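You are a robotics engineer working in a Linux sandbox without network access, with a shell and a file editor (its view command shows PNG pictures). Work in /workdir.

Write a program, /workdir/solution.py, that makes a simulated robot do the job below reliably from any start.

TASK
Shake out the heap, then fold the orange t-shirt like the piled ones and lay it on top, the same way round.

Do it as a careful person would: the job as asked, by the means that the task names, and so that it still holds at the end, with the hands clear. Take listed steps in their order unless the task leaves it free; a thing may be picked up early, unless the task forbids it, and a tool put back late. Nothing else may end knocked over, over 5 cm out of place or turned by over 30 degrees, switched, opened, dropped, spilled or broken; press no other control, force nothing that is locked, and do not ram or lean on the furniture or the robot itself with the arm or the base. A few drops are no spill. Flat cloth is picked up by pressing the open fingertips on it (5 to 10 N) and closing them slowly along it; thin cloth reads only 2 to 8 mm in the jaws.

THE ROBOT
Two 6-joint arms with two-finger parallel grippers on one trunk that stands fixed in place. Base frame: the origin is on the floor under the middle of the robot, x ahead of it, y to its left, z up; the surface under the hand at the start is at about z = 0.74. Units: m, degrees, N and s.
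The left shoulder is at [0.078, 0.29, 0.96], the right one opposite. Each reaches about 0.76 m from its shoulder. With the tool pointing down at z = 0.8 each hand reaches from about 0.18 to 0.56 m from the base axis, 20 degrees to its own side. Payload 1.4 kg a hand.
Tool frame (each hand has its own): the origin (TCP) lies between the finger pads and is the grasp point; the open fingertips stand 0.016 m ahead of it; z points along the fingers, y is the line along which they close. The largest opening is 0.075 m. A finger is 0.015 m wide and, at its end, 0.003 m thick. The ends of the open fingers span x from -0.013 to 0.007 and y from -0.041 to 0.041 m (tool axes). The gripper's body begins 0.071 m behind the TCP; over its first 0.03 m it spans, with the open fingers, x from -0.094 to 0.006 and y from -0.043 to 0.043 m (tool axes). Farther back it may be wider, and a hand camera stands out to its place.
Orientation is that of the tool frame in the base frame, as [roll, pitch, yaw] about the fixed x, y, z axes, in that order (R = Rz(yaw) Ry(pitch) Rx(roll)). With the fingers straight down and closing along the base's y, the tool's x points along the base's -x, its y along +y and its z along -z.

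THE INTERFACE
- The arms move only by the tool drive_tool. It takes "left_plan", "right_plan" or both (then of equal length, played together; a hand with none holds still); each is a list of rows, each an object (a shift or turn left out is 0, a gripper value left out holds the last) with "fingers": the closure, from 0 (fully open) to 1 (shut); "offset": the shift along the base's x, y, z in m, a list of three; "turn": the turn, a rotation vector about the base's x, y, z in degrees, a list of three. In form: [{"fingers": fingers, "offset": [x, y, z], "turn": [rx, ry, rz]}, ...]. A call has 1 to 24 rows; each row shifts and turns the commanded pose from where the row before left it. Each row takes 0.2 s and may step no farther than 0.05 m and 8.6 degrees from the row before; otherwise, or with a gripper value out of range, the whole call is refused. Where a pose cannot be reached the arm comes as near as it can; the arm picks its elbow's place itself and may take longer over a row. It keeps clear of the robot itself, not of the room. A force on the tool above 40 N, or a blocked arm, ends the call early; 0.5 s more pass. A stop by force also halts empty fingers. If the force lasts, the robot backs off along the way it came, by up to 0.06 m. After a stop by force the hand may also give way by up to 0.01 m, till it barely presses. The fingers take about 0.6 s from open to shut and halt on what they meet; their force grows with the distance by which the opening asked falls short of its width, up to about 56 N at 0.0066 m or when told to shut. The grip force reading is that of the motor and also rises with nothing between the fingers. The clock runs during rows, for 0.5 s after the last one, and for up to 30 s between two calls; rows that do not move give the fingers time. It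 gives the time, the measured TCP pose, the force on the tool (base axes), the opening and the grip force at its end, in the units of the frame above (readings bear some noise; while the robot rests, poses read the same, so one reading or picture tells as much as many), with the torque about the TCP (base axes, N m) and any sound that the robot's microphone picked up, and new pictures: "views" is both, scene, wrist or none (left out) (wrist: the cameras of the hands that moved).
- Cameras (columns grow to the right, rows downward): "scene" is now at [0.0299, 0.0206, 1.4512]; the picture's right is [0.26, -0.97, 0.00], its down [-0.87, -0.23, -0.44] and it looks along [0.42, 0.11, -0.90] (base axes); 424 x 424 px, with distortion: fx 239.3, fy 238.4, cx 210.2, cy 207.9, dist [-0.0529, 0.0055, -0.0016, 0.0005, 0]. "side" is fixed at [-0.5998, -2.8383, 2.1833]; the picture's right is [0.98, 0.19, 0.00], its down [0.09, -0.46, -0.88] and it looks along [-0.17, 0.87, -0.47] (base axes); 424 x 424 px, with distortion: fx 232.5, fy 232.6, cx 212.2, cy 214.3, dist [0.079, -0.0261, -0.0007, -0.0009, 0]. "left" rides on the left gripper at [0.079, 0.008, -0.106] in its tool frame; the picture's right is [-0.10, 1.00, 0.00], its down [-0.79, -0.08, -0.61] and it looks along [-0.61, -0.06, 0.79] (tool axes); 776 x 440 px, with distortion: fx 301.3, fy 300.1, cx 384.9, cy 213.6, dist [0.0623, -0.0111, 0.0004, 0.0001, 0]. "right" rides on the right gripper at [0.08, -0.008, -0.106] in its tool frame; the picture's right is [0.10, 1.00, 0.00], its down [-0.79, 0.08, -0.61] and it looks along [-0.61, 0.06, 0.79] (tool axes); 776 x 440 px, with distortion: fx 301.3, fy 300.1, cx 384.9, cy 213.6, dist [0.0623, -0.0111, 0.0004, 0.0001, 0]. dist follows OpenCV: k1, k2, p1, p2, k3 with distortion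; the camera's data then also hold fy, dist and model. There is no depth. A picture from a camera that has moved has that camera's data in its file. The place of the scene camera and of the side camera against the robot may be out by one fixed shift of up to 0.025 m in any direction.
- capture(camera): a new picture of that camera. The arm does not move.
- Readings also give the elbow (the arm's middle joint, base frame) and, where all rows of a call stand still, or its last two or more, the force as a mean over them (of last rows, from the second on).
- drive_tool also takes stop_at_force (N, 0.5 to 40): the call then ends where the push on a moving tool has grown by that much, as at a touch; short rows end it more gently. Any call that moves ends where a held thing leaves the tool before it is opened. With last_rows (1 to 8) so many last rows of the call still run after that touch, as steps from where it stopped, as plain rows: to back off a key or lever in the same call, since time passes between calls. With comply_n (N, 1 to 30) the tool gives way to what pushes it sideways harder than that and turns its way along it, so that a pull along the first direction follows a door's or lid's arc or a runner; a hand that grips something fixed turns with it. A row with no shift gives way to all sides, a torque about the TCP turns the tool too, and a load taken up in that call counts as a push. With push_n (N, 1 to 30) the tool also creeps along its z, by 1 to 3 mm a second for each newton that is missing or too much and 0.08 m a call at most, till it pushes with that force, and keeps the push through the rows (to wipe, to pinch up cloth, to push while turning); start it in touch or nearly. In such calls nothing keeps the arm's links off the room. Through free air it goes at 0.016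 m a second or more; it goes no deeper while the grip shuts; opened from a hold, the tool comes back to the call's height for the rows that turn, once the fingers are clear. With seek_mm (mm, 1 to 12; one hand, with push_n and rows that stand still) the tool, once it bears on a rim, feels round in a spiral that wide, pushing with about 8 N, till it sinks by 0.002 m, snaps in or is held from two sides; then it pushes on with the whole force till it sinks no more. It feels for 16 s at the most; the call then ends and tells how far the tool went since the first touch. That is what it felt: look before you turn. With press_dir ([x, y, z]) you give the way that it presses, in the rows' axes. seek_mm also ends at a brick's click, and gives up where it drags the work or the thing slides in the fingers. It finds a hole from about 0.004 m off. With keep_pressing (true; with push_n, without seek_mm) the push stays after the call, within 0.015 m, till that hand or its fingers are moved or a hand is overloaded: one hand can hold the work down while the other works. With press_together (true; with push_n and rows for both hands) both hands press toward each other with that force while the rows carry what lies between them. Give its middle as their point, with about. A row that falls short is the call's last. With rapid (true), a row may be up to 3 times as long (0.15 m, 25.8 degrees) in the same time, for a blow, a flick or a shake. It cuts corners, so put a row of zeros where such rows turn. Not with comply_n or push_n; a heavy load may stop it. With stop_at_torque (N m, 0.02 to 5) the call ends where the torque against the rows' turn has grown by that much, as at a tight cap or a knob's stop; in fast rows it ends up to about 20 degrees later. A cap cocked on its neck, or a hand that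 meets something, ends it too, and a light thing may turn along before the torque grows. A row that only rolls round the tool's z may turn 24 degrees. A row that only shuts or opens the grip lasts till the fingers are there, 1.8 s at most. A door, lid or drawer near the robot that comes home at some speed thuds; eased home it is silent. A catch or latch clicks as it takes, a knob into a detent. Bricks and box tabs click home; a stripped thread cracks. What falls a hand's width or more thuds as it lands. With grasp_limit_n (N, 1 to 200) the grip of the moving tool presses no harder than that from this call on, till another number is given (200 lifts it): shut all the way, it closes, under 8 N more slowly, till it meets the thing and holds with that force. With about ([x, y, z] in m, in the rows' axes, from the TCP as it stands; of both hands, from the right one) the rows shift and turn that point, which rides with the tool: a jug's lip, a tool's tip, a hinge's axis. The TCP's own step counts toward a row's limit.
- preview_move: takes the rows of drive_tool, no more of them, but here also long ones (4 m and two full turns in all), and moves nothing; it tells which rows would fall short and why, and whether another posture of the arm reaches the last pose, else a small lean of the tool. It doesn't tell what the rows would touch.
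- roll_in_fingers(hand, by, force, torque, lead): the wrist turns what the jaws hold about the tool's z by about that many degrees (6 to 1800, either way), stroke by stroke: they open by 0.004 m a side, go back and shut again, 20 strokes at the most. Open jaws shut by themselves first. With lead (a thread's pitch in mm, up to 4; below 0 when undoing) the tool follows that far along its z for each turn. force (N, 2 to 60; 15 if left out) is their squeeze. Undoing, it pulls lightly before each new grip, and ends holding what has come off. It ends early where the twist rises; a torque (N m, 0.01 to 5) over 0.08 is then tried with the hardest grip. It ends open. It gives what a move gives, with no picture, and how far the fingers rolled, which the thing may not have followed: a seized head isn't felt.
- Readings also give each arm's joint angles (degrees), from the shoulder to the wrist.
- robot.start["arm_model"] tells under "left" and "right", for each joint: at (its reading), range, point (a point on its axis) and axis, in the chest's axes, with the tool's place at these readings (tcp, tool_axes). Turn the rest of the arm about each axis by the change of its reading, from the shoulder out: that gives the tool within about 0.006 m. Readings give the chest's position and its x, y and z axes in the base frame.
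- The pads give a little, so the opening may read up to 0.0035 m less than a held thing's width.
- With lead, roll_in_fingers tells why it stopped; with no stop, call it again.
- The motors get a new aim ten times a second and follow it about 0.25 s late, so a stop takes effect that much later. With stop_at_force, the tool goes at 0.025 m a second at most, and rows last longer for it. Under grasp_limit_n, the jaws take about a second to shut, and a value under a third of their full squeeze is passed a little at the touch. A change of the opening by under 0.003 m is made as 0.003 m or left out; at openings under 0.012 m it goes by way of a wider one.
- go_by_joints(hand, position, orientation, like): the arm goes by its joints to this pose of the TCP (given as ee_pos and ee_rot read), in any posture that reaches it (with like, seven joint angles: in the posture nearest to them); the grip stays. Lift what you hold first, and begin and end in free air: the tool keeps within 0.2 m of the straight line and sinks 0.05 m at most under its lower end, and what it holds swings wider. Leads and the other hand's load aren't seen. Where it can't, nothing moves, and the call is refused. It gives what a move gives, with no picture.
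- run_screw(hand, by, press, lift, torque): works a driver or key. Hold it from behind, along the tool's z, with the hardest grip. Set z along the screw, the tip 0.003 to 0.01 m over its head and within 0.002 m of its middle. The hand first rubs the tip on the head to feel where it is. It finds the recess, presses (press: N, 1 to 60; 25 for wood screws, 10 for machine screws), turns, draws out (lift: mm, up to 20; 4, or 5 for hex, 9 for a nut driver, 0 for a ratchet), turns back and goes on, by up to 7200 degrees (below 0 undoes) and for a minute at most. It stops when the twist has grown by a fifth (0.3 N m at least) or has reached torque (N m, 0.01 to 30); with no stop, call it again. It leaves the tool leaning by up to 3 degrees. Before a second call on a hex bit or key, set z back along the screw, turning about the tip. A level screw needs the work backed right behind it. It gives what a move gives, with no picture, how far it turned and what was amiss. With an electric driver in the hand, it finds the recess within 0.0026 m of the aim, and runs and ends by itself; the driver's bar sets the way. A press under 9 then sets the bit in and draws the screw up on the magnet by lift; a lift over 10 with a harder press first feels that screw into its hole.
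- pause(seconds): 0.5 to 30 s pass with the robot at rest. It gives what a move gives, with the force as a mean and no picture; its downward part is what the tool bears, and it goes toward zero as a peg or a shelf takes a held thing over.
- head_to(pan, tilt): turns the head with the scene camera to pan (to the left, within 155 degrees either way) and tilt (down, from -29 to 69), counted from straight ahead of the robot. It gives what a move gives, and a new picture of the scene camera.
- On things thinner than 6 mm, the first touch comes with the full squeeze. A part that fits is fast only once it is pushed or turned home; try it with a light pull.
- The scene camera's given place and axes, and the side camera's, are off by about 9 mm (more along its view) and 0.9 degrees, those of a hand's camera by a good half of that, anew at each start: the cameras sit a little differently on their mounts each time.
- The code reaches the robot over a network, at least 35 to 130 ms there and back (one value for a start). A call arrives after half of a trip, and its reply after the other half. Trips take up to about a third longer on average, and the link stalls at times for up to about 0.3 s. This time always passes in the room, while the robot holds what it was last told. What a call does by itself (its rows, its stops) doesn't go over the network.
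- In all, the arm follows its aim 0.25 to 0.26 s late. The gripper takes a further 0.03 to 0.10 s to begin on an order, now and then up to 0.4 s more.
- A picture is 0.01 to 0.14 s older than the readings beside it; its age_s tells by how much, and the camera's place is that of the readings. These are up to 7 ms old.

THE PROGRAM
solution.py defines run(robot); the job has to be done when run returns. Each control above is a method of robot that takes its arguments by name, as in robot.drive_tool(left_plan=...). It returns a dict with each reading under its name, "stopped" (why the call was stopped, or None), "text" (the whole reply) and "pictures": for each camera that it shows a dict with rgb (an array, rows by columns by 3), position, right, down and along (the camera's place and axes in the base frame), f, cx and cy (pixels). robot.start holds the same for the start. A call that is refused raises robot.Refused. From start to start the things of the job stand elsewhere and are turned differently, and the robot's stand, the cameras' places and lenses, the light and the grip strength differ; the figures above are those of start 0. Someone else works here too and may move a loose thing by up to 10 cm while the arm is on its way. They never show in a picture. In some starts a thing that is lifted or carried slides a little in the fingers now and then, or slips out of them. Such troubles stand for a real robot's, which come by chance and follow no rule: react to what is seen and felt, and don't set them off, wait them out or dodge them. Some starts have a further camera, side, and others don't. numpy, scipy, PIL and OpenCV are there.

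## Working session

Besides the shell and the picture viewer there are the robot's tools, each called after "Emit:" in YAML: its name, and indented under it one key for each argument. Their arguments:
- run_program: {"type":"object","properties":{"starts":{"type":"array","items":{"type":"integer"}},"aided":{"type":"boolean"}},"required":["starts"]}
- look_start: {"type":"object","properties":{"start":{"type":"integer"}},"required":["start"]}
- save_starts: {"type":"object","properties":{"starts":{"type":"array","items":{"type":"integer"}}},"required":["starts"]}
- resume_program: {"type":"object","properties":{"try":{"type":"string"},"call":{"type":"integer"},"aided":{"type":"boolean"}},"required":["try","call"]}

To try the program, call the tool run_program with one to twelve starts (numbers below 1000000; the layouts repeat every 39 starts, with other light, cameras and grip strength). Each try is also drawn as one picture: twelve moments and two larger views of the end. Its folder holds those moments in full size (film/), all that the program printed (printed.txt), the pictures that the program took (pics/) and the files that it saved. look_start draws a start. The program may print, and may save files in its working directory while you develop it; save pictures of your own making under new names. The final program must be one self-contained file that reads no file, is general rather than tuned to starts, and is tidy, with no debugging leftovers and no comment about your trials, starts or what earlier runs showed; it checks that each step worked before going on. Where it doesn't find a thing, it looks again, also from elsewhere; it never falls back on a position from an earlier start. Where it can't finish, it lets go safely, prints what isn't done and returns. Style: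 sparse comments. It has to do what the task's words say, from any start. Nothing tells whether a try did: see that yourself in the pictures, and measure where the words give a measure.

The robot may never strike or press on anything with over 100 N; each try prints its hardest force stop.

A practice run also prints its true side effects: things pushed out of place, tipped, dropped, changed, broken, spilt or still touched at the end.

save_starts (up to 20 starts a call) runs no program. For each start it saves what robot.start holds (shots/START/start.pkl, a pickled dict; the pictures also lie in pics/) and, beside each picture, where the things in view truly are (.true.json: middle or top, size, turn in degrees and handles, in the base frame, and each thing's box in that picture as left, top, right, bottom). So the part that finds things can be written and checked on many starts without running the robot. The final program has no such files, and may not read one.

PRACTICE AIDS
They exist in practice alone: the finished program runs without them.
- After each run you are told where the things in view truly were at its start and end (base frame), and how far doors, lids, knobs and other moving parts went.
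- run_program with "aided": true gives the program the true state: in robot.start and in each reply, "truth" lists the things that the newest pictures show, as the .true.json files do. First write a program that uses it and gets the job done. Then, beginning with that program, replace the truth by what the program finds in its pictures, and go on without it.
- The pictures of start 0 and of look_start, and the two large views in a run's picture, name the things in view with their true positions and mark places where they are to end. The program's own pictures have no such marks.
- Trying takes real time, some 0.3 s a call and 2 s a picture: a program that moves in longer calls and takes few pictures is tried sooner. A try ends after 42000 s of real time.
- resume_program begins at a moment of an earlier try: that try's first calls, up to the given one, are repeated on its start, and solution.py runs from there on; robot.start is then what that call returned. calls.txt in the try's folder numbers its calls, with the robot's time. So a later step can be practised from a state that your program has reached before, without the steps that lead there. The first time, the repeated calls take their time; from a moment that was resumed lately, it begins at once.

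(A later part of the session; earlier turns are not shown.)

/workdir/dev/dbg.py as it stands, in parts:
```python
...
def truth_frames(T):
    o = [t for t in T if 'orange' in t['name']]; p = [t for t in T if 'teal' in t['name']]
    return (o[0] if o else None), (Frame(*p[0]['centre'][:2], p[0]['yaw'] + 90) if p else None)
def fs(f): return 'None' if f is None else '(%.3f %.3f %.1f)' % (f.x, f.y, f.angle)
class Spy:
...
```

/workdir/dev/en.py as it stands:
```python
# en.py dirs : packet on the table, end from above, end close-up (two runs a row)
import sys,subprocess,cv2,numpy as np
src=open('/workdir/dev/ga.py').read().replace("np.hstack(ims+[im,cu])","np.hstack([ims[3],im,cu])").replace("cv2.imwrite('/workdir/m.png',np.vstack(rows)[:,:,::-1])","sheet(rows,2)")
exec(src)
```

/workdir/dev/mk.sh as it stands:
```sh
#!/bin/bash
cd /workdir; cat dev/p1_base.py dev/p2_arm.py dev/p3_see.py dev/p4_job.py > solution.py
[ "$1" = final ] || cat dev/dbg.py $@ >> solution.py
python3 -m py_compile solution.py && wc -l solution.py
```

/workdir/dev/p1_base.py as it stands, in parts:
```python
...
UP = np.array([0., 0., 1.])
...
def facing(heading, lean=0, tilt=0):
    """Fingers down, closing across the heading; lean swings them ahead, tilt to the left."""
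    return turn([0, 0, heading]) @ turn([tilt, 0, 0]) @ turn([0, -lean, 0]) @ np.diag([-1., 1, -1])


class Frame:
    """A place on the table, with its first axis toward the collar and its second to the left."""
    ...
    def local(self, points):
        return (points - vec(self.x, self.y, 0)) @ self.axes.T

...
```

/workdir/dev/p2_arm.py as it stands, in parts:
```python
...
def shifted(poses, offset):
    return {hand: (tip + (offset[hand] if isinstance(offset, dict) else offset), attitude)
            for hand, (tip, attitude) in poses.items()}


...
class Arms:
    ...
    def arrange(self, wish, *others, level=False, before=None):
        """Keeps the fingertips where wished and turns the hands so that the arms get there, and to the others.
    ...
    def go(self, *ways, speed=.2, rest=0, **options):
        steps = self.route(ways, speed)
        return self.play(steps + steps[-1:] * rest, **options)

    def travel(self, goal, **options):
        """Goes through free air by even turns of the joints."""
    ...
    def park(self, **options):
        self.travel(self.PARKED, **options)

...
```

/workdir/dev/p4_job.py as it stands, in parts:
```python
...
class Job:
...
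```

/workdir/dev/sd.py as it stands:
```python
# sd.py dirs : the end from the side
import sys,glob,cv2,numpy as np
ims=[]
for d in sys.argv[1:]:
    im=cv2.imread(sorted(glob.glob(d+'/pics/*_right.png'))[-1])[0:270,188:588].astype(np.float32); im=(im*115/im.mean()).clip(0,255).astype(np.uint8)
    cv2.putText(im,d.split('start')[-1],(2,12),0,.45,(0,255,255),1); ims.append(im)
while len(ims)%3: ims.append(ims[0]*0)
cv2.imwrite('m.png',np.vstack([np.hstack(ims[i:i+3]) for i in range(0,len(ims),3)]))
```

```bash
cd /workdir; ls runs/054_start30 runs/054_start30/film; cat runs/054_start30/log.txt | cut -c1-220 | tail -50; cat dev/x.py | head -60
```

```text
runs/054_start30:
al01.jpg
al02.jpg
al03.jpg
al04.jpg
al05.jpg
al06.jpg
al07.jpg
al08.jpg
al09.jpg
al10.jpg
al11.jpg
al12.jpg
al13.jpg
al14.jpg
al15.jpg
al16.jpg
al17.jpg
al18.jpg
al19.jpg
al20.jpg
al21.jpg
al22.jpg
al23.jpg
al24.jpg
calls.txt
cam.pkl
film
film.png
log.txt
ov043.jpg
ov054.jpg
pics
printed.txt
see002.npz
see003.npz
see006.npz
see013.npz
see027.npz
see034.npz
see047.npz
see058.npz
see075.npz
see090.npz
solution.py
state.pkl

runs/054_start30/film:
00_0s.png
01_19s.png
02_33s.png
03_55s.png
04_76s.png
05_96s.png
06_115s.png
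07_135s.png
08_165s.png
09_195s.png
10_219s.png
11_241s.png
060 fold_hem>straddle>set_down>set_down t=161/1039 | l [0.599 0.118 0.801] e[2 4 0] F[-2  0  1] g0.0504 | r [0.601 0.016 0.803] e[-2 -3  1] F[2 0 1] g0.0498
061 fold_hem>straddle>set_down>set_down>press t=165/1048 | l [0.602 0.117 0.775] e[10  0 30] F[1 2 5] g0.0501 | r [0.603 0.017 0.767] e[ 7  3 26] F[ 0 -1  4] g0.0496
       changed 0.000
       stand left off [ -7. -11. -11.] rot(tool) [ 1.4 -3.2 -2.5] slope -50.6 agree 1.00 at [0.595 0.106] cpu 0.1
       stand right off [-13.  -4.  -3.] rot(tool) [-0.1 -2.5  1.9] slope 50.0 agree 0.95 at [0.59  0.013] cpu 0.1
062 fold_hem>straddle>set_down>set_down t=166/1051 | l [0.595 0.12  0.785] e[ -7   0 -14] F[ 0 -1 -3] g0.0504 | r [0.617 0.024 0.794] e[ 1 -2  3] F[-8 -3  2] g0.0498
063 fold_hem>straddle>set_down>set_down>press t=169/1057 | l [0.603 0.121 0.776] e[ 6 -2 21] F[4 0 3] g0.0501 | r [0.617 0.023 0.767] e[ 7  3 25] F[-5 -2  5] g0.0496
       stand left off [ -8. -13. -12.] rot(tool) [ 1.1 -3.  -2.3] slope -50.2 agree 1.00 at [0.594 0.108] cpu 0.1
       stand right off [-4. -1. -3.] rot(tool) [ 0.1 -0.5 -0. ] slope 49.6 agree 1.00 at [0.613 0.023] cpu 0.1
064 fold_hem>straddle>set_down>set_down t=170/1058 | l [0.599 0.127 0.786] e[ -6   1 -14] F[-4 -1 -1] g0.0504 | r [0.601 0.018 0.776] e[ -5  -4 -15] F[11  3 -3] g0.0498
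065 fold_hem>straddle>set_down>set_down>press t=174/1061 | l [0.605 0.127 0.777] e[ 5 -3 21] F[-3  0  4] g0.0504 | r [0.607 0.02  0.767] e[ 7  2 25] F[-5 -2  6] g0.0496
       stand left off [-12.  -9. -13.] rot(tool) [ 0.4 -5.  -2.4] slope -50.1 agree 0.96 at [0.594 0.117] cpu 0.1
       stand right off [-2.  0. -3.] rot(tool) [0.1 0.1 0.2] slope 49.6 agree 1.00 at [0.605 0.02 ] cpu 0.1
066 fold_hem>straddle>grounded   t=175/1062 | l [0.605 0.126 0.777] e[ 3 -1 14] F[3 0 1] g0.0504 | r [0.607 0.019 0.768] e[ 5  0 16] F[0 0 3] g0.0496
067 fold_hem>wedge               t=176/1063 | l [0.608 0.121 0.777] e[ 5 13 15] F[8 5 2] g0.0504 | r [0.613 0.028 0.767] e[ 10 -10  14] F[-3 -4  4] g0.0498
068 fold_hem>gather              t=178/1079 | l [0.609 0.101 0.76 ] e[ 7  3 18] F[-7  0  5] g0.0028 | r [0.607 0.047 0.75 ] e[ 5 -1 13] F[-6 -3  3] g0.0028
069 fold_hem>carry               t=184/1139 | l [0.335 0.076 0.814] e[-2  2 -6] F[ 4  0 -1] g0.0025 | r [0.332 0.028 0.812] e[2 0 2] F[ 0 -1  2] g0.0025
070 fold_hem>carry               t=185/1157 | l [0.336 0.09  0.802] e[ 0 -9  7] F[-1 -2  3] g0.0025 | r [0.332 0.014 0.794] e[ 0 10  8] F[1 4 0] g0.0025
071 fold_hem>unclasp             t=187/1170 | l [0.338 0.094 0.799] e[ 2 -4  4] F[ 0 -1  2] g0.0325 | r [0.334 0.01  0.792] e[3 6 6] F[0 2 2] g0.0316
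072 fold_hem>unclasp             t=188/1184 | l [0.299 0.099 0.794] e[-2  3 -4] F[ 1  0 -3] g0.0325 | r [ 0.295 -0.003  0.783] e[-2 -5 -6] F[ 0  1 -4] g0.0316
073 fold_hem>unclasp             t=190/1186 | l [0.299 0.147 0.897] e[-5  0 -6] F[ 0 -1 -2] g0.0325 | r [ 0.291 -0.05   0.878] e[-4 -2 -7] F[-1  0 -3] g0.0316
074 look>park>travel             t=195/1189 | l [0.249 0.52  0.96 ] e[-1  0  0] F[-2 -3 -2] g0.0325 | r [ 0.201 -0.578  0.981] e[1 2 1] F[1 1 0] g0.0316
075 look                         t=0/1190
    see: pile (0.283 -0.340 4.6) state 5 area 0.0281 box (0.371 0.048 2.0) 0.186 x 0.156
       wish {'left': [0.447, 0.098], 'right': [0.447, 0.003]}
076 stack>straddle>set_down>set_down>travel t=199/1193 | l [0.445 0.125 0.86 ] e[-2  2  1] F[-9  1 -1] g0.0325 | r [ 0.446 -0.024  0.862] e[-1 -3  3] F[-4  0  0] g0.0316
077 stack>straddle>set_down>set_down t=200/1194 | l [0.45  0.099 0.803] e[3 1 4] F[-2  1  2] g0.0566 | r [ 0.449 -0.     0.802] e[ 2 -4  4] F[-2 -2  1] g0.0557
078 stack>straddle>set_down>set_down>press t=204/1227 | l [0.452 0.099 0.754] e[ 8 -3 14] F[2 0 6] g0.0563 | r [0.45  0.002 0.753] e[ 7  4 18] F[-2  0  6] g0.0552
       changed 0.008
       stand left off [ 2. -0. -4.] rot(tool) [3.9 1.3 1.6] slope -16.3 agree 1.00 at [0.454 0.099] cpu 0.1
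       stand right off [ 2. -3. -3.] rot(tool) [ 0.8 -2.7  1.1] slope -15.6 agree 0.97 at [ 0.452 -0.001] cpu 0.1
079 stack>straddle>set_down>set_down t=205/1241 | l [0.441 0.101 0.783] e[ 0  5 -8] F[ 0  0 -2] g0.0566 | r [0.443 0.004 0.78 ] e[-1 -5 -9] F[-1 -1  0] g0.0557
080 stack>straddle>set_down>set_down>press t=208/1269 | l [0.444 0.096 0.754] e[ 6 -4 10] F[1 0 5] g0.0563 | r [0.445 0.006 0.753] e[ 6  3 16] F[3 0 5] g0.0554
       stand left off [ 5. -1. -4.] rot(tool) [3.7 1.5 1.5] slope -16.6 agree 1.00 at [0.448 0.095] cpu 0.1
       stand right off [ 3. -4. -3.] rot(tool) [ 1.3 -4.   2.5] slope -16.7 agree 1.00 at [0.448 0.003] cpu 0.1
081 stack>straddle>grounded      t=209/1281 | l [0.443 0.096 0.755] e[ 4 -2  7] F[-1  1  2] g0.0563 | r [0.445 0.007 0.754] e[ 4  2 11] F[1 0 3] g0.0554
082 stack>gather                 t=212/1322 | l [0.433 0.095 0.753] e[ 9 -3 11] F[4 0 4] g0.0081 | r [0.436 0.012 0.751] e[10  4 15] F[ 4 -1  2] g0.0070
083 stack>swing>carry            t=215/1390 | l [0.362 0.1   0.994] e[-2 -3 -6] F[-1  0 -2] g0.0078 | r [0.363 0.009 0.991] e[-2  1 -8] F[ 0  0 -3] g0.0070
084 stack>drape>swing>carry      t=220/1457 | l [ 0.337 -0.286  1.001] e[-2 -1  2] F[ 0  3 -1] g0.0076 | r [ 0.345 -0.376  0.995] e[-3  4 -3] F[-1  6 -2] g0.0067
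085 stack>drape>swing>carry      t=224/1546 | l [ 0.216 -0.304  0.85 ] e[-1 -9 14] F[-5  6  0] g0.0076 | r [ 0.227 -0.384  0.839] e[0 6 5] F[-2  4  1] g0.0067
       landing [0. 0.]
086 stack>drape                  t=225/1573 | l [ 0.214 -0.295  0.85 ] e[-3 -1  3] F[ 2 -6  0] g0.0297 | r [ 0.225 -0.389  0.84 ] e[-1  1 -5] F[ 1  0 -1] g0.0297
087 stack>drape>let_go           t=226/1586 | l [ 0.215 -0.295  0.849] e[-2 -1  3] F[ 0 -1  1] g0.0297 | r [ 0.225 -0.389  0.84 ] e[-1  1 -5] F[ 0  0 -2] g0.0297
088 stack>drape>let_go           t=228/1606 | l [ 0.225 -0.241  0.93 ] e[ -1   1 -13] F[-2  1 -2] g0.0297 | r [ 0.228 -0.442  0.943] e[ 0 -2 -3] F[ 0 -2  0] g0.0297
089 look>park>travel             t=233/1609 | l [0.253 0.521 0.957] e[ 3  1 -3] F[4 2 1] g0.0297 | r [ 0.202 -0.58   0.978] e[ 2  0 -2] F[-1  4 -2] g0.0297
090 look                         t=0/1610
    see: pile (0.283 -0.340 4.6) state 6 area 0.0311
091 _run_code>closeup>travel     t=235/1612 | r [ 0.252 -0.343  0.917] e[-1 -1 -3] F[ 0 -1  0] g0.0745
092 _run_code>closeup>travel     t=238/1614 | r [ 0.261 -0.444  0.889] e[ 0 -2 -1] F[2 0 0] g0.0745
093 closeup>park>travel          t=241/1616 | l [0.253 0.52  0.957] e[ 3  0 -3] F[3 2 0] g0.0297 | r [ 0.2   -0.581  0.979] e[ 0 -1 -1] F[0 0 0] g0.0745
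def run(robot):
    spy = Spy(robot); job = Job(spy); arms = job.arms
    job.pile = arms.pile = Frame(.44, -.405, 26.6)
    arms.aim = shifted(arms.aim, {'left': -vec(4, -2, 16) / 1e3, 'right': -vec(-3, 6, 10) / 1e3})
    for h in HANDS: log(h, (job.pile.axes @ arms.aim[h][1]).round(2).T.tolist())
    arms.play([arms.aim] * 2, openings=[.03], views='both')
    back = shifted(arms.aim, {hand: -.04 * attitude[:, 2] for hand, (_, attitude) in arms.aim.items()})
    ways = arms.chain(back, shifted(parted(back, .025), UP * .07))
    for w in ways:
        for h in HANDS: log(h, (job.pile.axes @ w[h][1]).round(2).T.tolist())
    steps = arms.route(ways, .1)
    for i in range(0, len(steps), 2): arms.play(steps[i:i + 2], views='both')
    arms.park(views='scene')
```

View /workdir/runs/054_start30/film.png

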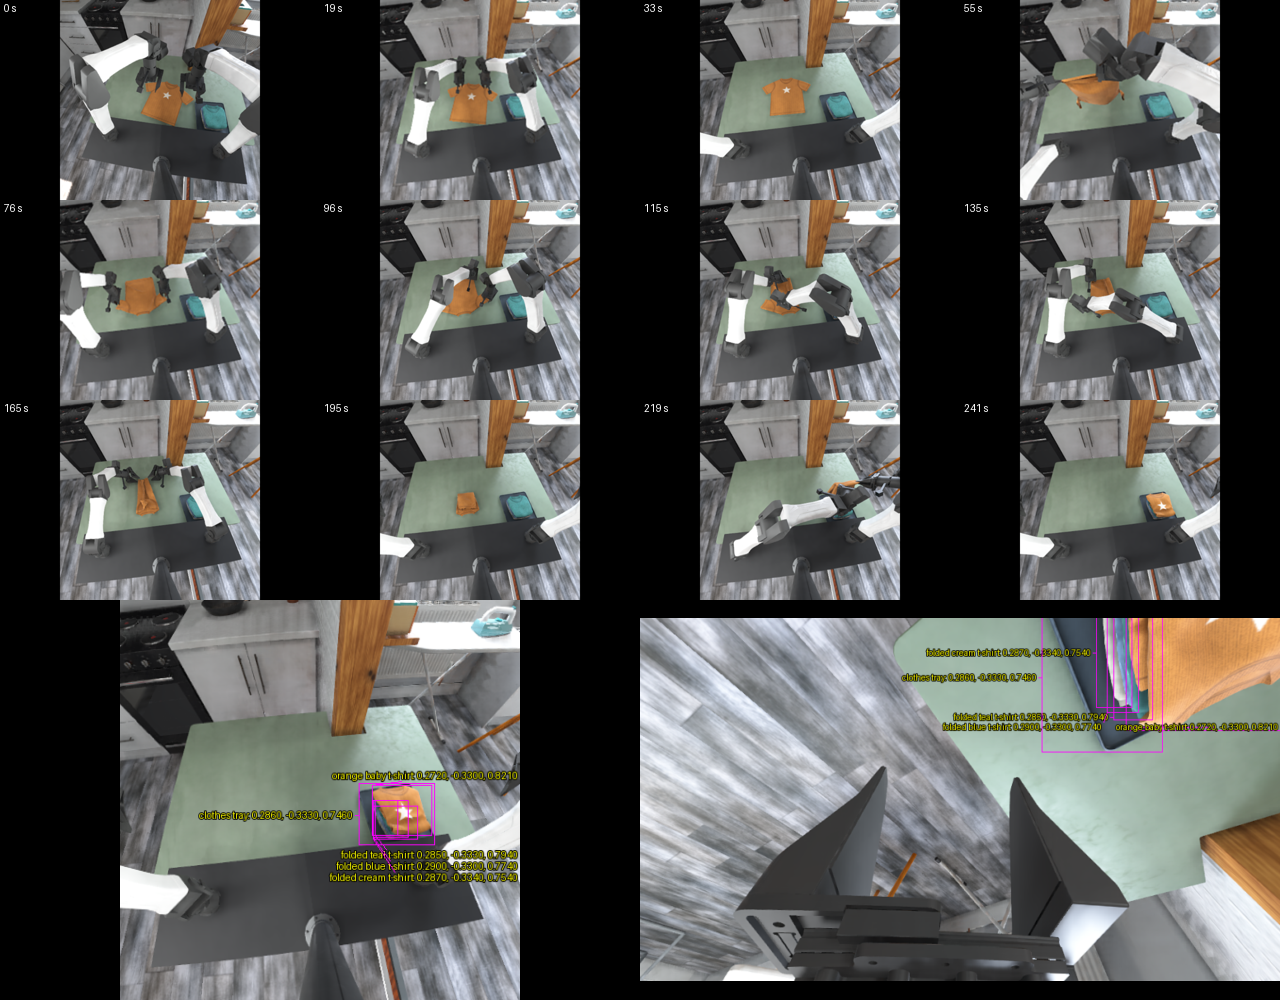

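```bash
cd /workdir; python3 dev/sd.py runs/054_start{20,21,22,23,24,25,26,27,28,29,30,31}; cp m.png m1.png; python3 dev/en.py runs/054_start{25,26,29,30}
```

```text
(no output)
```

View /workdir/m1.png

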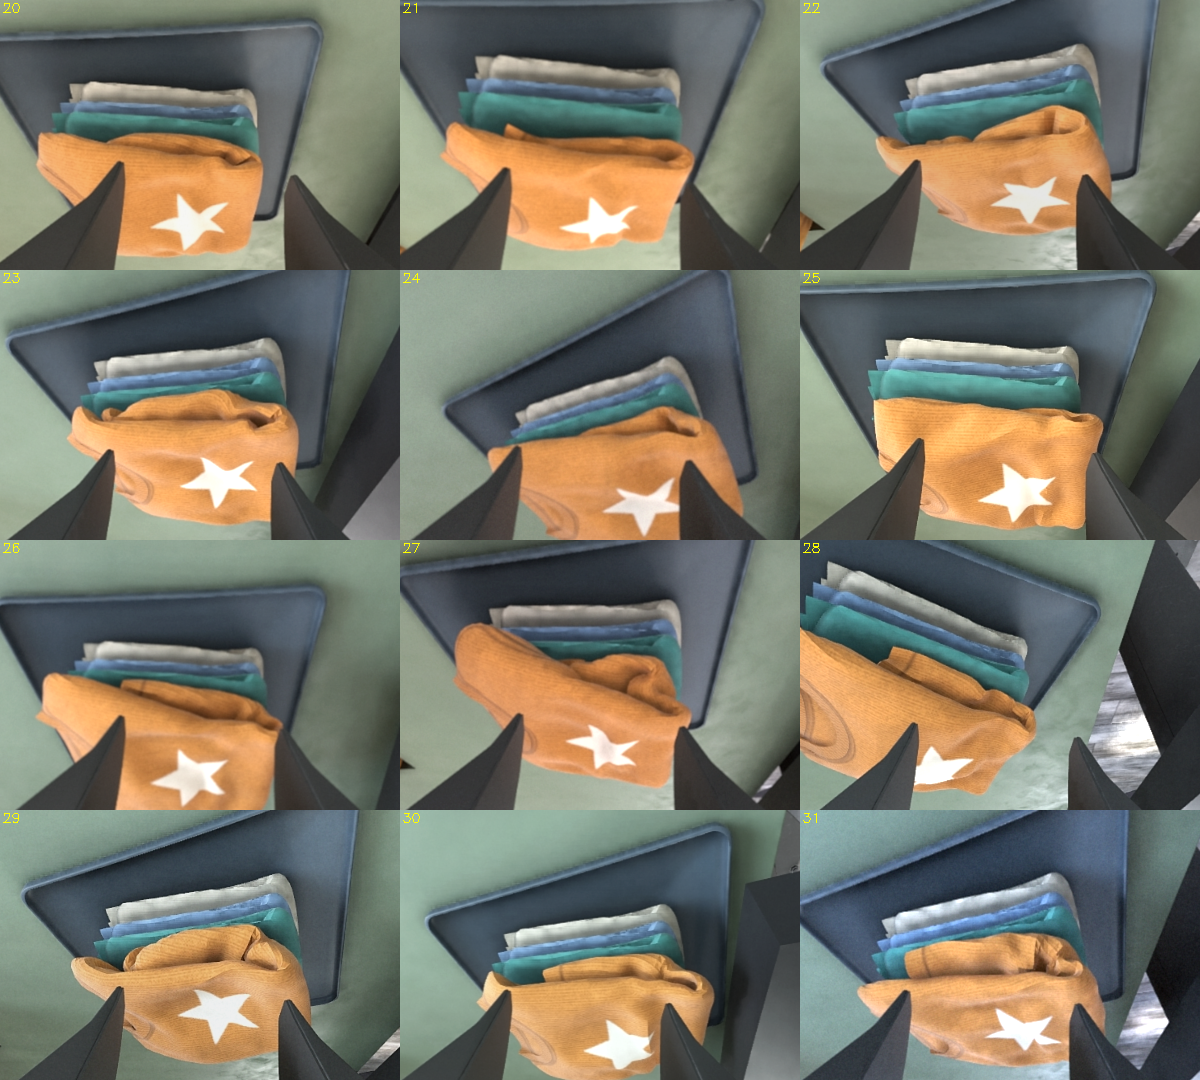

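View /workdir/m.png

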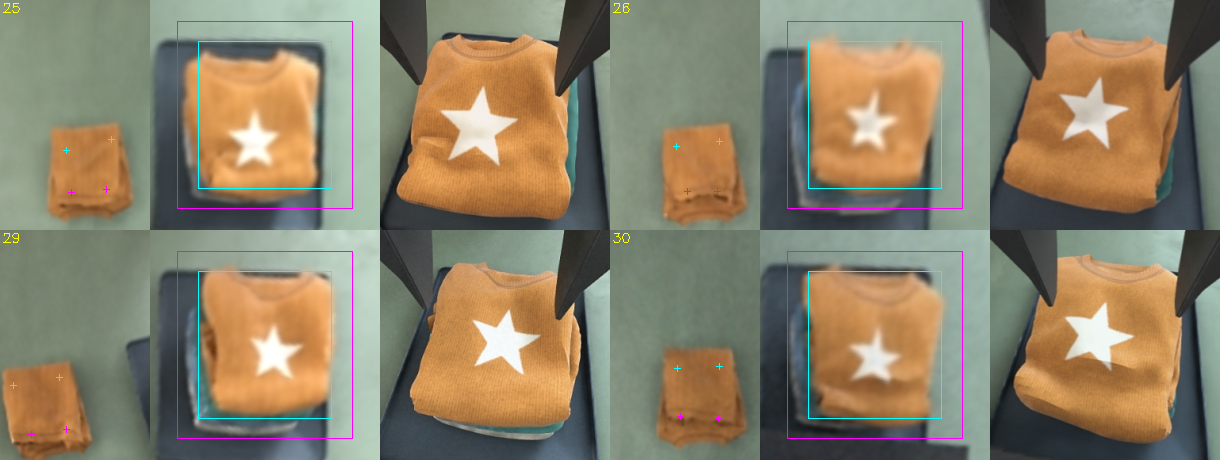

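```bash
cd /workdir; grep -H "^END" runs/05*/printed.txt runs/04[89]*/printed.txt | sed 's/runs.//; s/.printed.txt//' ; cat dev/hc.py dev/sz.py | head -60
```

```text
050_start0:END c [-32.   5.] top 0.854 neck [45.  2.]
050_start13:END c [-34.   1.] top 0.857 neck [60.  2.]
050_start2:END c [-15.   5.] top 0.845 neck [83. -2.]
050_start42:END c [-28.   2.] top 0.858 neck [75. -0.]
050_start43:END c [-15.  -5.] top 0.859 neck [ 79. -16.]
050_start45:END c [-27.   6.] top 0.855 neck [73.  0.]
050_start50:END c [-23.   9.] top 0.86 neck [54. -3.]
050_start55:END c [-27.  -6.] top 0.852 neck [64. -3.]
051_start0:END c [-8.  6.] top 0.845 neck [98.  6.]
051_start1:END c [-17.   4.] top 0.851 neck [ 81. -12.]
051_start11:END c [-15.   4.] top 0.845 neck [79. 19.]
051_start13:END c [-33.   7.] top 0.844 neck [58.  2.]
051_start14:END c [-16.   6.] top 0.842 neck [92. 12.]
051_start3:END c [-23.  -6.] top 0.842 neck [85. -2.]
051_start41:END c [-14.   1.] top 0.843 neck [91. -9.]
051_start45:END c [-26.   6.] top 0.849 neck [82.  1.]
051_start5:END c [-17.  -4.] top 0.844 neck [85.  8.]
052_start15:END c [5. 5.] top 0.851 neck [94. -2.]
052_start17:END c [-3. 15.] top 0.847 neck [93. 10.]
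052_start2:END c [14. -2.] top 0.849 neck [ 93. -16.]
052_start4:END c [ 8. -2.] top 0.843 neck [ 95. -19.]
052_start40:END c [ 5. -2.] top 0.848 neck [ 95. -25.]
052_start46:END c [8. 4.] top 0.848 neck [93. 30.]
052_start49:END c [-5.  3.] top 0.85 neck [92.  0.]
052_start57:END c [-5.  1.] top 0.853 neck [97. 14.]
052_start58:END c [4. 4.] top 0.852 neck [97. 25.]
052_start9:END c [-6.  9.] top 0.853 neck [95. 35.]
048_start10:END c [ 5. -5.] top 0.843 neck [87. -1.]
048_start2:END c [ 4. -4.] top 0.845 neck [ 93. -26.]
048_start39:END c [ 1. -8.] top 0.847 neck [80. -1.]
048_start4:END c [ -2. -11.] top 0.844 neck [88. -8.]
048_start40:END c [-0. -5.] top 0.849 neck [90. -6.]
048_start50:END c [7. 8.] top 0.849 neck [79. 13.]
048_start53:END c [-10.  15.] top 0.841 neck [97.  4.]
048_start6:END c [ 16. -23.] top 0.84 neck [95.  5.]
048_start7:END c [-2.  9.] top 0.841 neck [85. 30.]
048_start9:END c [6. 1.] top 0.844 neck [89. 31.]
049_start13:END c [38. 17.] top 0.837 neck [113.  11.]
049_start2:END c [-3.  3.] top 0.842 neck [ 95. -25.]
049_start39:END c [3. 2.] top 0.861 neck [74.  1.]
049_start4:END c [ 2. -9.] top 0.84 neck [97. -7.]
049_start40:END c [-13.  -2.] top 0.846 neck [92.  4.]
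049_start49:END c [-0. -3.] top 0.843 neck [97. -3.]
049_start50:END c [-3.  4.] top 0.854 neck [46. 17.]
049_start6:END c [ 7. -6.] top 0.842 neck [98. -3.]
049_start7:END c [-17.   3.] top 0.847 neck [77. 19.]
049_start9:END c [2. 4.] top 0.85 neck [97.  8.]
# hc.py dirs : hem corners (across, from the middle) stage by stage, and the hang
import sys,re,numpy as np,ast
sys.path.insert(0,'/workdir/dev'); from sv import *
def g(T,k): return np.array(ast.literal_eval(re.search(k+r' (\[\[.*?\]\]|\[.*?\])',T).group(1)))
for d in sys.argv[1:]:
    L=open(d+'/log.txt').read().split('\n'); s='%-3s'%d.split('start')[-1]
    def pts(l): return np.array([m.split() for m in re.findall(r'\| [lr] \[([^\]]*)\]',l)],float)
    def first(k): return [i for i,l in enumerate(L) if k in l]
    def box(i):
        j=[k for k in range(i) if ' box ' in L[k]][-1]; m=re.search(r'box \((\S+) (\S+) (\S+)\) (\S+) x',L[j]); return Frame(*map(float,m.groups()[:3])),L[j-1],float(m.group(4))
    try:
        f,T,_=box(first('fold_hem>')[0]); s+=' strip %s'%(f.local(g(T,'own')[:2])[:,1]*1e3).round().astype(int)
        i=first('fold_hem>carry')[-1]; o=f.local(g(L[i+1],'own')[:2]); h=f.local(pts(L[i]))
        s+=' held %s z%s hands %s'%((o[:,1]*1e3).round().astype(int),((o[:,2]-h[:,2])*1e3).round().astype(int),(h[:,1]*1e3).round().astype(int))
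        f,T,ln=box(first('stack>gather')[-1]); s+=' table %s'%(f.local(g(T,'own')[:2])[:,1]*1e3).round().astype(int)
        for i in (first('stack>roll') or first('swing>'))[:2]:
            h=pts(L[i]); v=h[0]-h[1]; f=Frame(*h.mean(0)[:2],np.degrees(np.arctan2(v[1],v[0]))-90); n=f.local(g(L[i+1],'neck'))
            s+=' | %s neck %d,%d drop-len %d'%((f.local(g(L[i+1],'own')[:2])[:,1]*1e3).round().astype(int),n[0]*1e3,n[1]*1e3,(h[:,2].mean()-n[2]-ln)*1e3)
    except IndexError: pass
    print(s.replace('[ ','[').replace('  ',' '))
# sz.py dirs : strip, packet and end sizes
import sys,re,numpy as np,ast
sys.path.insert(0,'/workdir/dev'); from sv import *
for d in sys.argv[1:]:
    L=open(d+'/log.txt').read().split('\n'); last=None; out={}; g=[]; land=[]
    for l in L:
        m=re.search(r'box \((\S+) (\S+) (\S+)\) (\S+) x (\S+)',l)
        if m: last=m.groups()
        if 'fold_hem>straddle' in l and 'strip' not in out: out['strip']=last
        if 'stack>straddle' in l and 'pack' not in out: out['pack']=last
        if '>gather' in l or '>scoop' in l and float(re.findall(r'g(0\.\d+)',l)[0])<.02: g.append('/'.join('%.0f'%(1e3*float(x)) for x in re.findall(r'g(0\.\d+)',l)))
        if 'landing' in l: land.append(l.split('landing')[1].replace(' ','').replace('.,',','))
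    T=[l for l in L if ' T c' in l][-1]
    s='%-6s'%d.split('start')[-1]
    for k in ('strip','pack'):
        if out.get(k): s+=' %s %s x %s a%s'%(k,out[k][3][1:],out[k][4][1:],out[k][2])
    m=re.search(r'pile \((\S+) (\S+) (\S+)\) corners (.*)',T)
    if m and 'pack' in out:
        p=Frame(*map(float,m.groups()[:3])); c=p.local(np.array(ast.literal_eval(m.group(4))))[:,:2]*1e3
        nk=p.local(np.array(ast.literal_eval(re.search(r'neck (\[.*?\])',T).group(1))))[:2]*1e3
        own=p.local(np.array(ast.literal_eval(re.search(r'own (\[\[.*?\]\])',T).group(1))))[:2,:2]*1e3
        s+=' | along %d..%d across %d..%d neck %d,%d hem %s top %s'%(c[:,0].min(),c[:,0].max(),c[:,1].min(),c[:,1].max(),*nk,own.round().astype(int).tolist(),re.search(r'top (\S+)',T).group(1))
    print(s,'g',' '.join(g))
```

```bash
cd /workdir; tail -12 runs/054_start30/calls.txt | cut -c1-160; cat dev/ga.py | head -50; grep -n "def " dev/sv.py dev/vis.py
```

```text
82 211.7 s drive_tool
83 215.4 s drive_tool
84 219.5 s drive_tool
85 224.0 s drive_tool
86 225.4 s drive_tool
87 226.4 s drive_tool
88 228.4 s drive_tool
89 233.3 s drive_tool
90 233.4 s capture
91 235.3 s drive_tool
92 237.8 s drive_tool
93 241.2 s drive_tool
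# ga.py dirs : one row a run: after flip, folds, packet, end (pile frame)
import sys,glob,re,pickle,os
sys.path.insert(0,'/workdir/dev'); from sv import *
import vis
rows=[]
for d in sys.argv[1:]:
    L=[l for l in open(d+'/log.txt') if re.match(r'\d\d\d ',l)]
    fs=sorted(glob.glob(d+'/see*.npz')); ns=[int(f[-7:-4]) for f in fs]+[999]
    def pts(l): return [np.array(m.split(),float) for m in re.findall(r'\| [lr] \[([^\]]*)\]',l)]
    ims=[]
    def after(key,k=-1):
        c=[int(l[:3]) for i,l in enumerate(L) if key in l and (i+1==len(L) or key not in L[i+1])]
        if not c or k>=len(c): return None
        i=[i for i,n in enumerate(ns[:-1]) if n>c[k]]
        return i[0] if i else None
    for i,yr in ((after('smooth') or after('shake_out'),(-.12,.36)),(after('fold_right'),(-.08,.32)),(after('fold_left'),(-.06,.22)),(after('fold_hem'),(-.07,.23))):
        s=.002; xr=(.25,.71)
        if i is None: ims.append(ims[0][:,:int(round((yr[1]-yr[0])/s))]*0 if ims else np.zeros((230,240,3),np.uint8)); continue
        im=rect(load(fs[i]),Frame(0,0,0),.746,xr,yr,s)[:230,:int(round((yr[1]-yr[0])/s))].copy()
        nxt=[l for l in L if ns[i]<int(l[:3])<ns[i+1]]; prv=[l for l in L if (ns[i-1] if i else 0)<int(l[:3])<ns[i]]
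        g=[l for l in nxt if re.search(r'>(pinch|scoop|gather) ',l)]; r=[l for l in prv if '>carry' in l]
        for ls,c in ((g,(0,255,255)),(r,(255,0,255))):
            for p in (pts(ls[-1]) if ls else []): cv2.drawMarker(im,(int((yr[1]-p[1])/s),int((xr[1]-p[0])/s)),c,0,7,1)
        ims.append(im)
    im=np.zeros((230,230,3),np.uint8); cu=im.copy()
    if os.path.exists(d+'/cam.pkl'):
        sh,tw=pickle.load(open(d+'/cam.pkl','rb')); v=View(vis.load(sorted(glob.glob(d+'/pics/*_scene.png'))[-1])); v.position=v.position+sh; v.axes=v.axes@tw
        fr=Frame(*map(float,(re.findall(r'pile \(([^)]*)\)',''.join(l for l in open(d+'/log.txt') if ' T c' in l)) or re.findall(r'see: pile \(([^)]*)\)',open(d+'/log.txt').read()))[-1].split()))
        s=.28/230; im=rect(v,fr,.82,(-.14,.14),(-.14,.14),s)[:230,:230].copy()
        for e,c in ((0,(0,255,255)),(.025,(255,0,255))):
            cv2.rectangle(im,(int((.14-.0815-e)/s),int((.14-.089-e)/s)),(int((.14+.0815+e)/s),int((.14+.089+e)/s)),c,1)
        cu=cv2.resize(cv2.imread(sorted(glob.glob(d+'/pics/*_right.png'))[-2])[0:290,243:533][::-1,::-1,::-1],(230,230),interpolation=cv2.INTER_AREA)
    r=np.ascontiguousarray(np.hstack(ims+[im,cu])); cv2.putText(r,d.split('start')[-1],(2,12),0,.45,(255,255,0),1); rows.append(r)
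cv2.imwrite('/workdir/m.png',np.vstack(rows)[:,:,::-1])
dev/sv.py:4:def load(f):
dev/sv.py:8:def rect(v,fr,z,a,b,s):
dev/sv.py:12:def sheet(ims,cols):
dev/vis.py:2:def load(p):
dev/vis.py:5:def project(c,P):
dev/vis.py:11:def top(c,z=.743,x=(.12,.75),y=(-.6,.45),s=.001):
dev/vis.py:15:def grid(im,x,y,s):
```

```bash
cd /workdir; cat > dev/x.py <<'E'
def run(robot):
    spy = Spy(robot); job = Job(spy); arms = job.arms
    p = job.pile = arms.pile = Frame(.285, -.332, 4.6)
    def report(tag):
        arms.travel(arms.arrange({'right': (p(-.03, 0, .92), facing(p.angle, -5))}), views='both', openings=[.075])
        o, q = truth_frames(spy.T)
        print(tag, 'top', o['top_z'], 'c', (p.local(np.array(o['centre']))[:2] * 1e3).round(), 'pile', fs(q), (p.local(np.array(o['corners']))[:, :2] * 1e3).round().tolist())
    report('before')
    for z in (.83, .815):
        w = arms.arrange({'right': (p(-.058, 0, z), facing(p.angle, 0))})
        arms.go(shifted(w, UP * .05), openings=[.07])
        arms.go(w, speed=.025, rest=2, stop_at_force=15, views='wrist')
        arms.go(shifted(w, UP * .06), speed=.08)
        report('pat %.3f' % z)
    arms.park(views='scene')
E
dev/mk.sh dev/x.py
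```

```text
1362 solution.py
```

Emit:
resume_program:
  try: "054_start30"
  call: 90
  aided: true

```text
start 30: the program ran to its end; ended at 250 s after 10 calls; force stops 0; side effects: none; picture: runs/055_start30/film.png
truly, at the start (base frame, m): orange baby t-shirt middle [0.396, 0.023, 0.742], its own corners (two of the hem, then the upper outer ends) [[0.25, 0.196, 0.742], [0.188, -0.066, 0.744], [0.434, -0.2, 0.743], [0.53, 0.207, 0.743]], the middle of its top edge [0.553, -0.014, 0.742], 100% lying open; folded teal t-shirt middle [0.285, -0.333, 0.794], turned -87.0 degrees; folded blue t-shirt middle [0.29, -0.33, 0.774], turned -86.0 degrees; folded cream t-shirt middle [0.287, -0.334, 0.754], turned -88.0 degrees; clothes tray middle [0.286, -0.333, 0.746], turned -87.0 degrees
truly, at the end (base frame, m): orange baby t-shirt middle [0.271, -0.331, 0.82], its own corners (two of the hem, then the upper outer ends) [[0.31, -0.303, 0.813], [0.311, -0.381, 0.82], [0.323, -0.317, 0.826], [0.31, -0.34, 0.805]], the middle of its top edge [0.376, -0.333, 0.804], 31% lying open; folded teal t-shirt middle [0.285, -0.333, 0.794], turned -87.0 degrees; folded blue t-shirt middle [0.29, -0.33, 0.774], turned -86.0 degrees; folded cream t-shirt middle [0.287, -0.334, 0.754], turned -88.0 degrees; clothes tray middle [0.286, -0.333, 0.746], turned -87.0 degrees
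before top 0.847 c [-13.   3.] pile (0.285 -0.333 3.0) [[-97.0, -52.0], [67.0, -82.0], [89.0, 80.0], [-81.0, 65.0]]
pat 0.830 top 0.847 c [-13.   3.] pile (0.285 -0.333 3.0) [[-98.0, -52.0], [67.0, -82.0], [89.0, 80.0], [-81.0, 65.0]]
pat 0.815 top 0.844 c [-14.   2.] pile (0.285 -0.333 3.0) [[-100.0, -55.0], [67.0, -83.0], [89.0, 80.0], [-81.0, 69.0]]
```

```bash
cd /workdir; cat runs/055_start30/log.txt | grep -v " T c" | cut -c1-150; ls runs/055_start30/pics; python3 - <<'E'
import glob,cv2,numpy as np
fs=sorted(glob.glob('/workdir/runs/055_start30/pics/*_right.png'))
ims=[cv2.imread(f)[0:300,200:576] for f in fs]
while len(ims)%3: ims.append(ims[0]*0)
cv2.imwrite('/workdir/m.png',np.vstack([np.hstack(ims[i:i+3]) for i in range(0,len(ims),3)]))
E
```

```text
001 _run_code>report>travel      t=235/3 | r [ 0.253 -0.335  0.92 ] e[-2 -1  0] F[ 0 -1  0] g0.0745
002 _run_module_as_main>_run_code t=236/4 | r [ 0.226 -0.338  0.882] e[-1 -1  2] F[2 1 1] g0.0697
003 _run_module_as_main>_run_code t=239/25 | r [ 0.227 -0.339  0.833] e[ 0 -2  3] F[0 1 1] g0.0697
004 _run_module_as_main>_run_code t=241/41 | r [ 0.223 -0.338  0.888] e[-4 -2 -2] F[ 0  1 -2] g0.0697
005 _run_code>report>travel      t=242/43 | r [ 0.252 -0.336  0.92 ] e[-3 -2  0] F[-3 -1 -2] g0.0745
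006 _run_module_as_main>_run_code t=243/44 | r [ 0.229 -0.339  0.866] e[ 2 -2  1] F[3 0 2] g0.0697
007 _run_module_as_main>_run_code t=246/76 | r [ 0.226 -0.339  0.818] e[-1 -2  3] F[0 1 2] g0.0697
008 _run_module_as_main>_run_code t=247/93 | r [ 0.223 -0.338  0.873] e[-4 -2 -2] F[ 1  0 -4] g0.0697
009 _run_code>report>travel      t=248/94 | r [ 0.252 -0.337  0.919] e[-3 -3 -1] F[-3 -1 -2] g0.0745
010 _run_code>park>travel        t=250/96 | l [0.248 0.518 0.957] e[-2 -2 -3] F[ 0 -1 -1] g0.0297 | r [ 0.198 -0.58   0.98 ] e[-2  0  0] F[-2  5 -3] g
120_scene.json
120_scene.png
121_right.json
121_right.png
121_scene.json
121_scene.png
123_right.json
123_right.png
125_right.json
125_right.png
125_scene.json
125_scene.png
127_right.json
127_right.png
129_right.json
129_right.png
129_scene.json
129_scene.png
130_scene.json
130_scene.png
```

View /workdir/m.png

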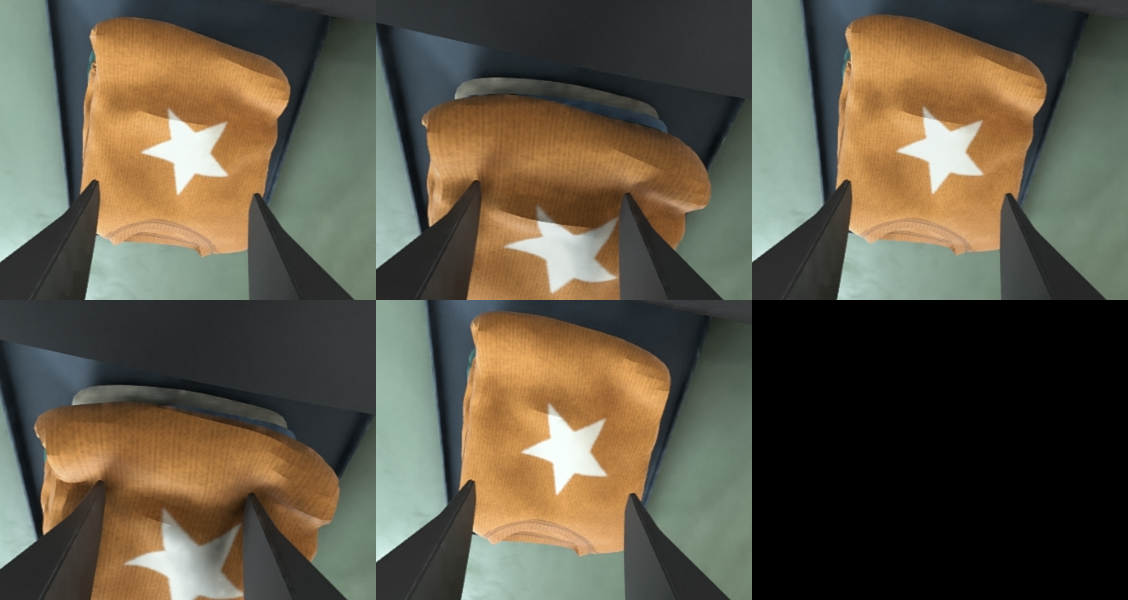

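```bash
cd /workdir; cat > dev/x.py <<'E'
def run(robot):
    spy = Spy(robot); job = Job(spy); arms = job.arms
    p = job.pile = arms.pile = Frame(.285, -.332, 4.6)
    def report(tag):
        arms.travel(arms.arrange({'right': (p(-.03, 0, .92), facing(p.angle, -5))}), views='both', openings=[.075])
        o, q = truth_frames(spy.T)
        print(tag, 'top', o['top_z'], 'c', (p.local(np.array(o['centre']))[:2] * 1e3).round(), 'pile', fs(q), (p.local(np.array(o['corners']))[:, :2] * 1e3).round().tolist())
    for along, across, z in ((-.04, 0, .812), (-.06, .03, .812), (-.06, -.03, .812), (-.078, .0, .812), (-.06, 0, .806)):
        w = arms.arrange({'right': (p(along, across, z), facing(p.angle, 0))})
        arms.go(shifted(w, UP * .05), openings=[.06])
        arms.go(w, speed=.025, rest=2, stop_at_force=15)
        arms.go(shifted(w, UP * .06), speed=.08)
        report('pat %.3f %.3f %.3f' % (along, across, z))
    arms.travel(arms.arrange({'right': (p(-.03, -.1, .89), facing(80, 20))}), views='wrist')
    arms.park(views='scene')
E
dev/mk.sh dev/x.py; cat > dev/rs.py <<'E'
import glob,cv2,numpy as np,sys
ims=[]
for d in sys.argv[1:]:
    fs=sorted(glob.glob(d+'/pics/*_right.png'))
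    ims+=[cv2.imread(f)[0:280,228:548] for f in fs]
while len(ims)%4: ims.append(ims[0]*0)
cv2.imwrite('/workdir/m.png',np.vstack([np.hstack(ims[i:i+4]) for i in range(0,len(ims),4)]))
E
```

```text
1362 solution.py
```

Emit:
resume_program:
  try: "054_start30"
  call: 90
  aided: true

```text
start 30: the program ran to its end; ended at 272 s after 22 calls; force stops 0; side effects: none; picture: runs/056_start30/film.png
truly, at the start (base frame, m): orange baby t-shirt middle [0.396, 0.023, 0.742], its own corners (two of the hem, then the upper outer ends) [[0.25, 0.196, 0.742], [0.188, -0.066, 0.744], [0.434, -0.2, 0.743], [0.53, 0.207, 0.743]], the middle of its top edge [0.553, -0.014, 0.742], 100% lying open; folded teal t-shirt middle [0.285, -0.333, 0.794], turned -87.0 degrees; folded blue t-shirt middle [0.29, -0.33, 0.774], turned -86.0 degrees; folded cream t-shirt middle [0.287, -0.334, 0.754], turned -88.0 degrees; clothes tray middle [0.286, -0.333, 0.746], turned -87.0 degrees
truly, at the end (base frame, m): orange baby t-shirt middle [0.269, -0.331, 0.819], its own corners (two of the hem, then the upper outer ends) [[0.309, -0.303, 0.811], [0.311, -0.381, 0.82], [0.322, -0.317, 0.827], [0.31, -0.34, 0.805]], the middle of its top edge [0.374, -0.333, 0.805], 31% lying open; folded teal t-shirt middle [0.285, -0.333, 0.794], turned -87.0 degrees; folded blue t-shirt middle [0.29, -0.33, 0.774], turned -86.0 degrees; folded cream t-shirt middle [0.287, -0.334, 0.754], turned -88.0 degrees; clothes tray middle [0.286, -0.333, 0.746], turned -87.0 degrees
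pat -0.040 0.000 0.812 top 0.844 c [-14.   3.] pile (0.285 -0.333 3.0) [[-99.0, -51.0], [66.0, -83.0], [87.0, 80.0], [-80.0, 69.0]]
!! 6 _run_module_as_main>_run_code right hand out of reach, appro
pat -0.060 0.030 0.812 top 0.844 c [-14.   3.] pile (0.285 -0.333 3.0) [[-99.0, -51.0], [66.0, -83.0], [87.0, 80.0], [-80.0, 69.0]]
pat -0.060 -0.030 0.812 top 0.842 c [-15.   2.] pile (0.285 -0.333 3.0) [[-101.0, -54.0], [66.0, -83.0], [88.0, 79.0], [-81.0, 68.0]]
pat -0.078 0.000 0.812 top 0.842 c [-15.   2.] pile (0.285 -0.333 3.0) [[-103.0, -54.0], [66.0, -83.0], [88.0, 79.0], [-90.0, 63.0]]
pat -0.060 0.000 0.806 top 0.842 c [-16.   2.] pile (0.285 -0.333 3.0) [[-103.0, -55.0], [66.0, -83.0], [86.0, 80.0], [-91.0, 64.0]]
```

```bash
cd /workdir; d=$(ls -d runs/* | tail -1); grep -v " T c" $d/log.txt | cut -c30-150 | awk 'NR%4==2'; python3 dev/rs.py $d
```

```text
code t=239/23 | r [ 0.245 -0.337  0.817] e[ 0 -2  5] F[0 0 3] g0.0596
code t=244/37 | r [ 0.222 -0.31   0.855] e[ 0 -3 43] F[ 0 -1  1] g0.0596
code t=247/40 | r [ 0.228 -0.367  0.861] e[ 1  0 -1] F[3 2 1] g0.0596
code t=254/69 | r [ 0.208 -0.337  0.863] e[1 1 1] F[0 0 1] g0.0596
code t=260/99 | r [ 0.226 -0.336  0.857] e[1 0 1] F[4 1 1] g0.0596
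code>travel t=268/136 | r [ 0.263 -0.433  0.89 ] e[0 1 0] F[2 0 2] g0.0748
```

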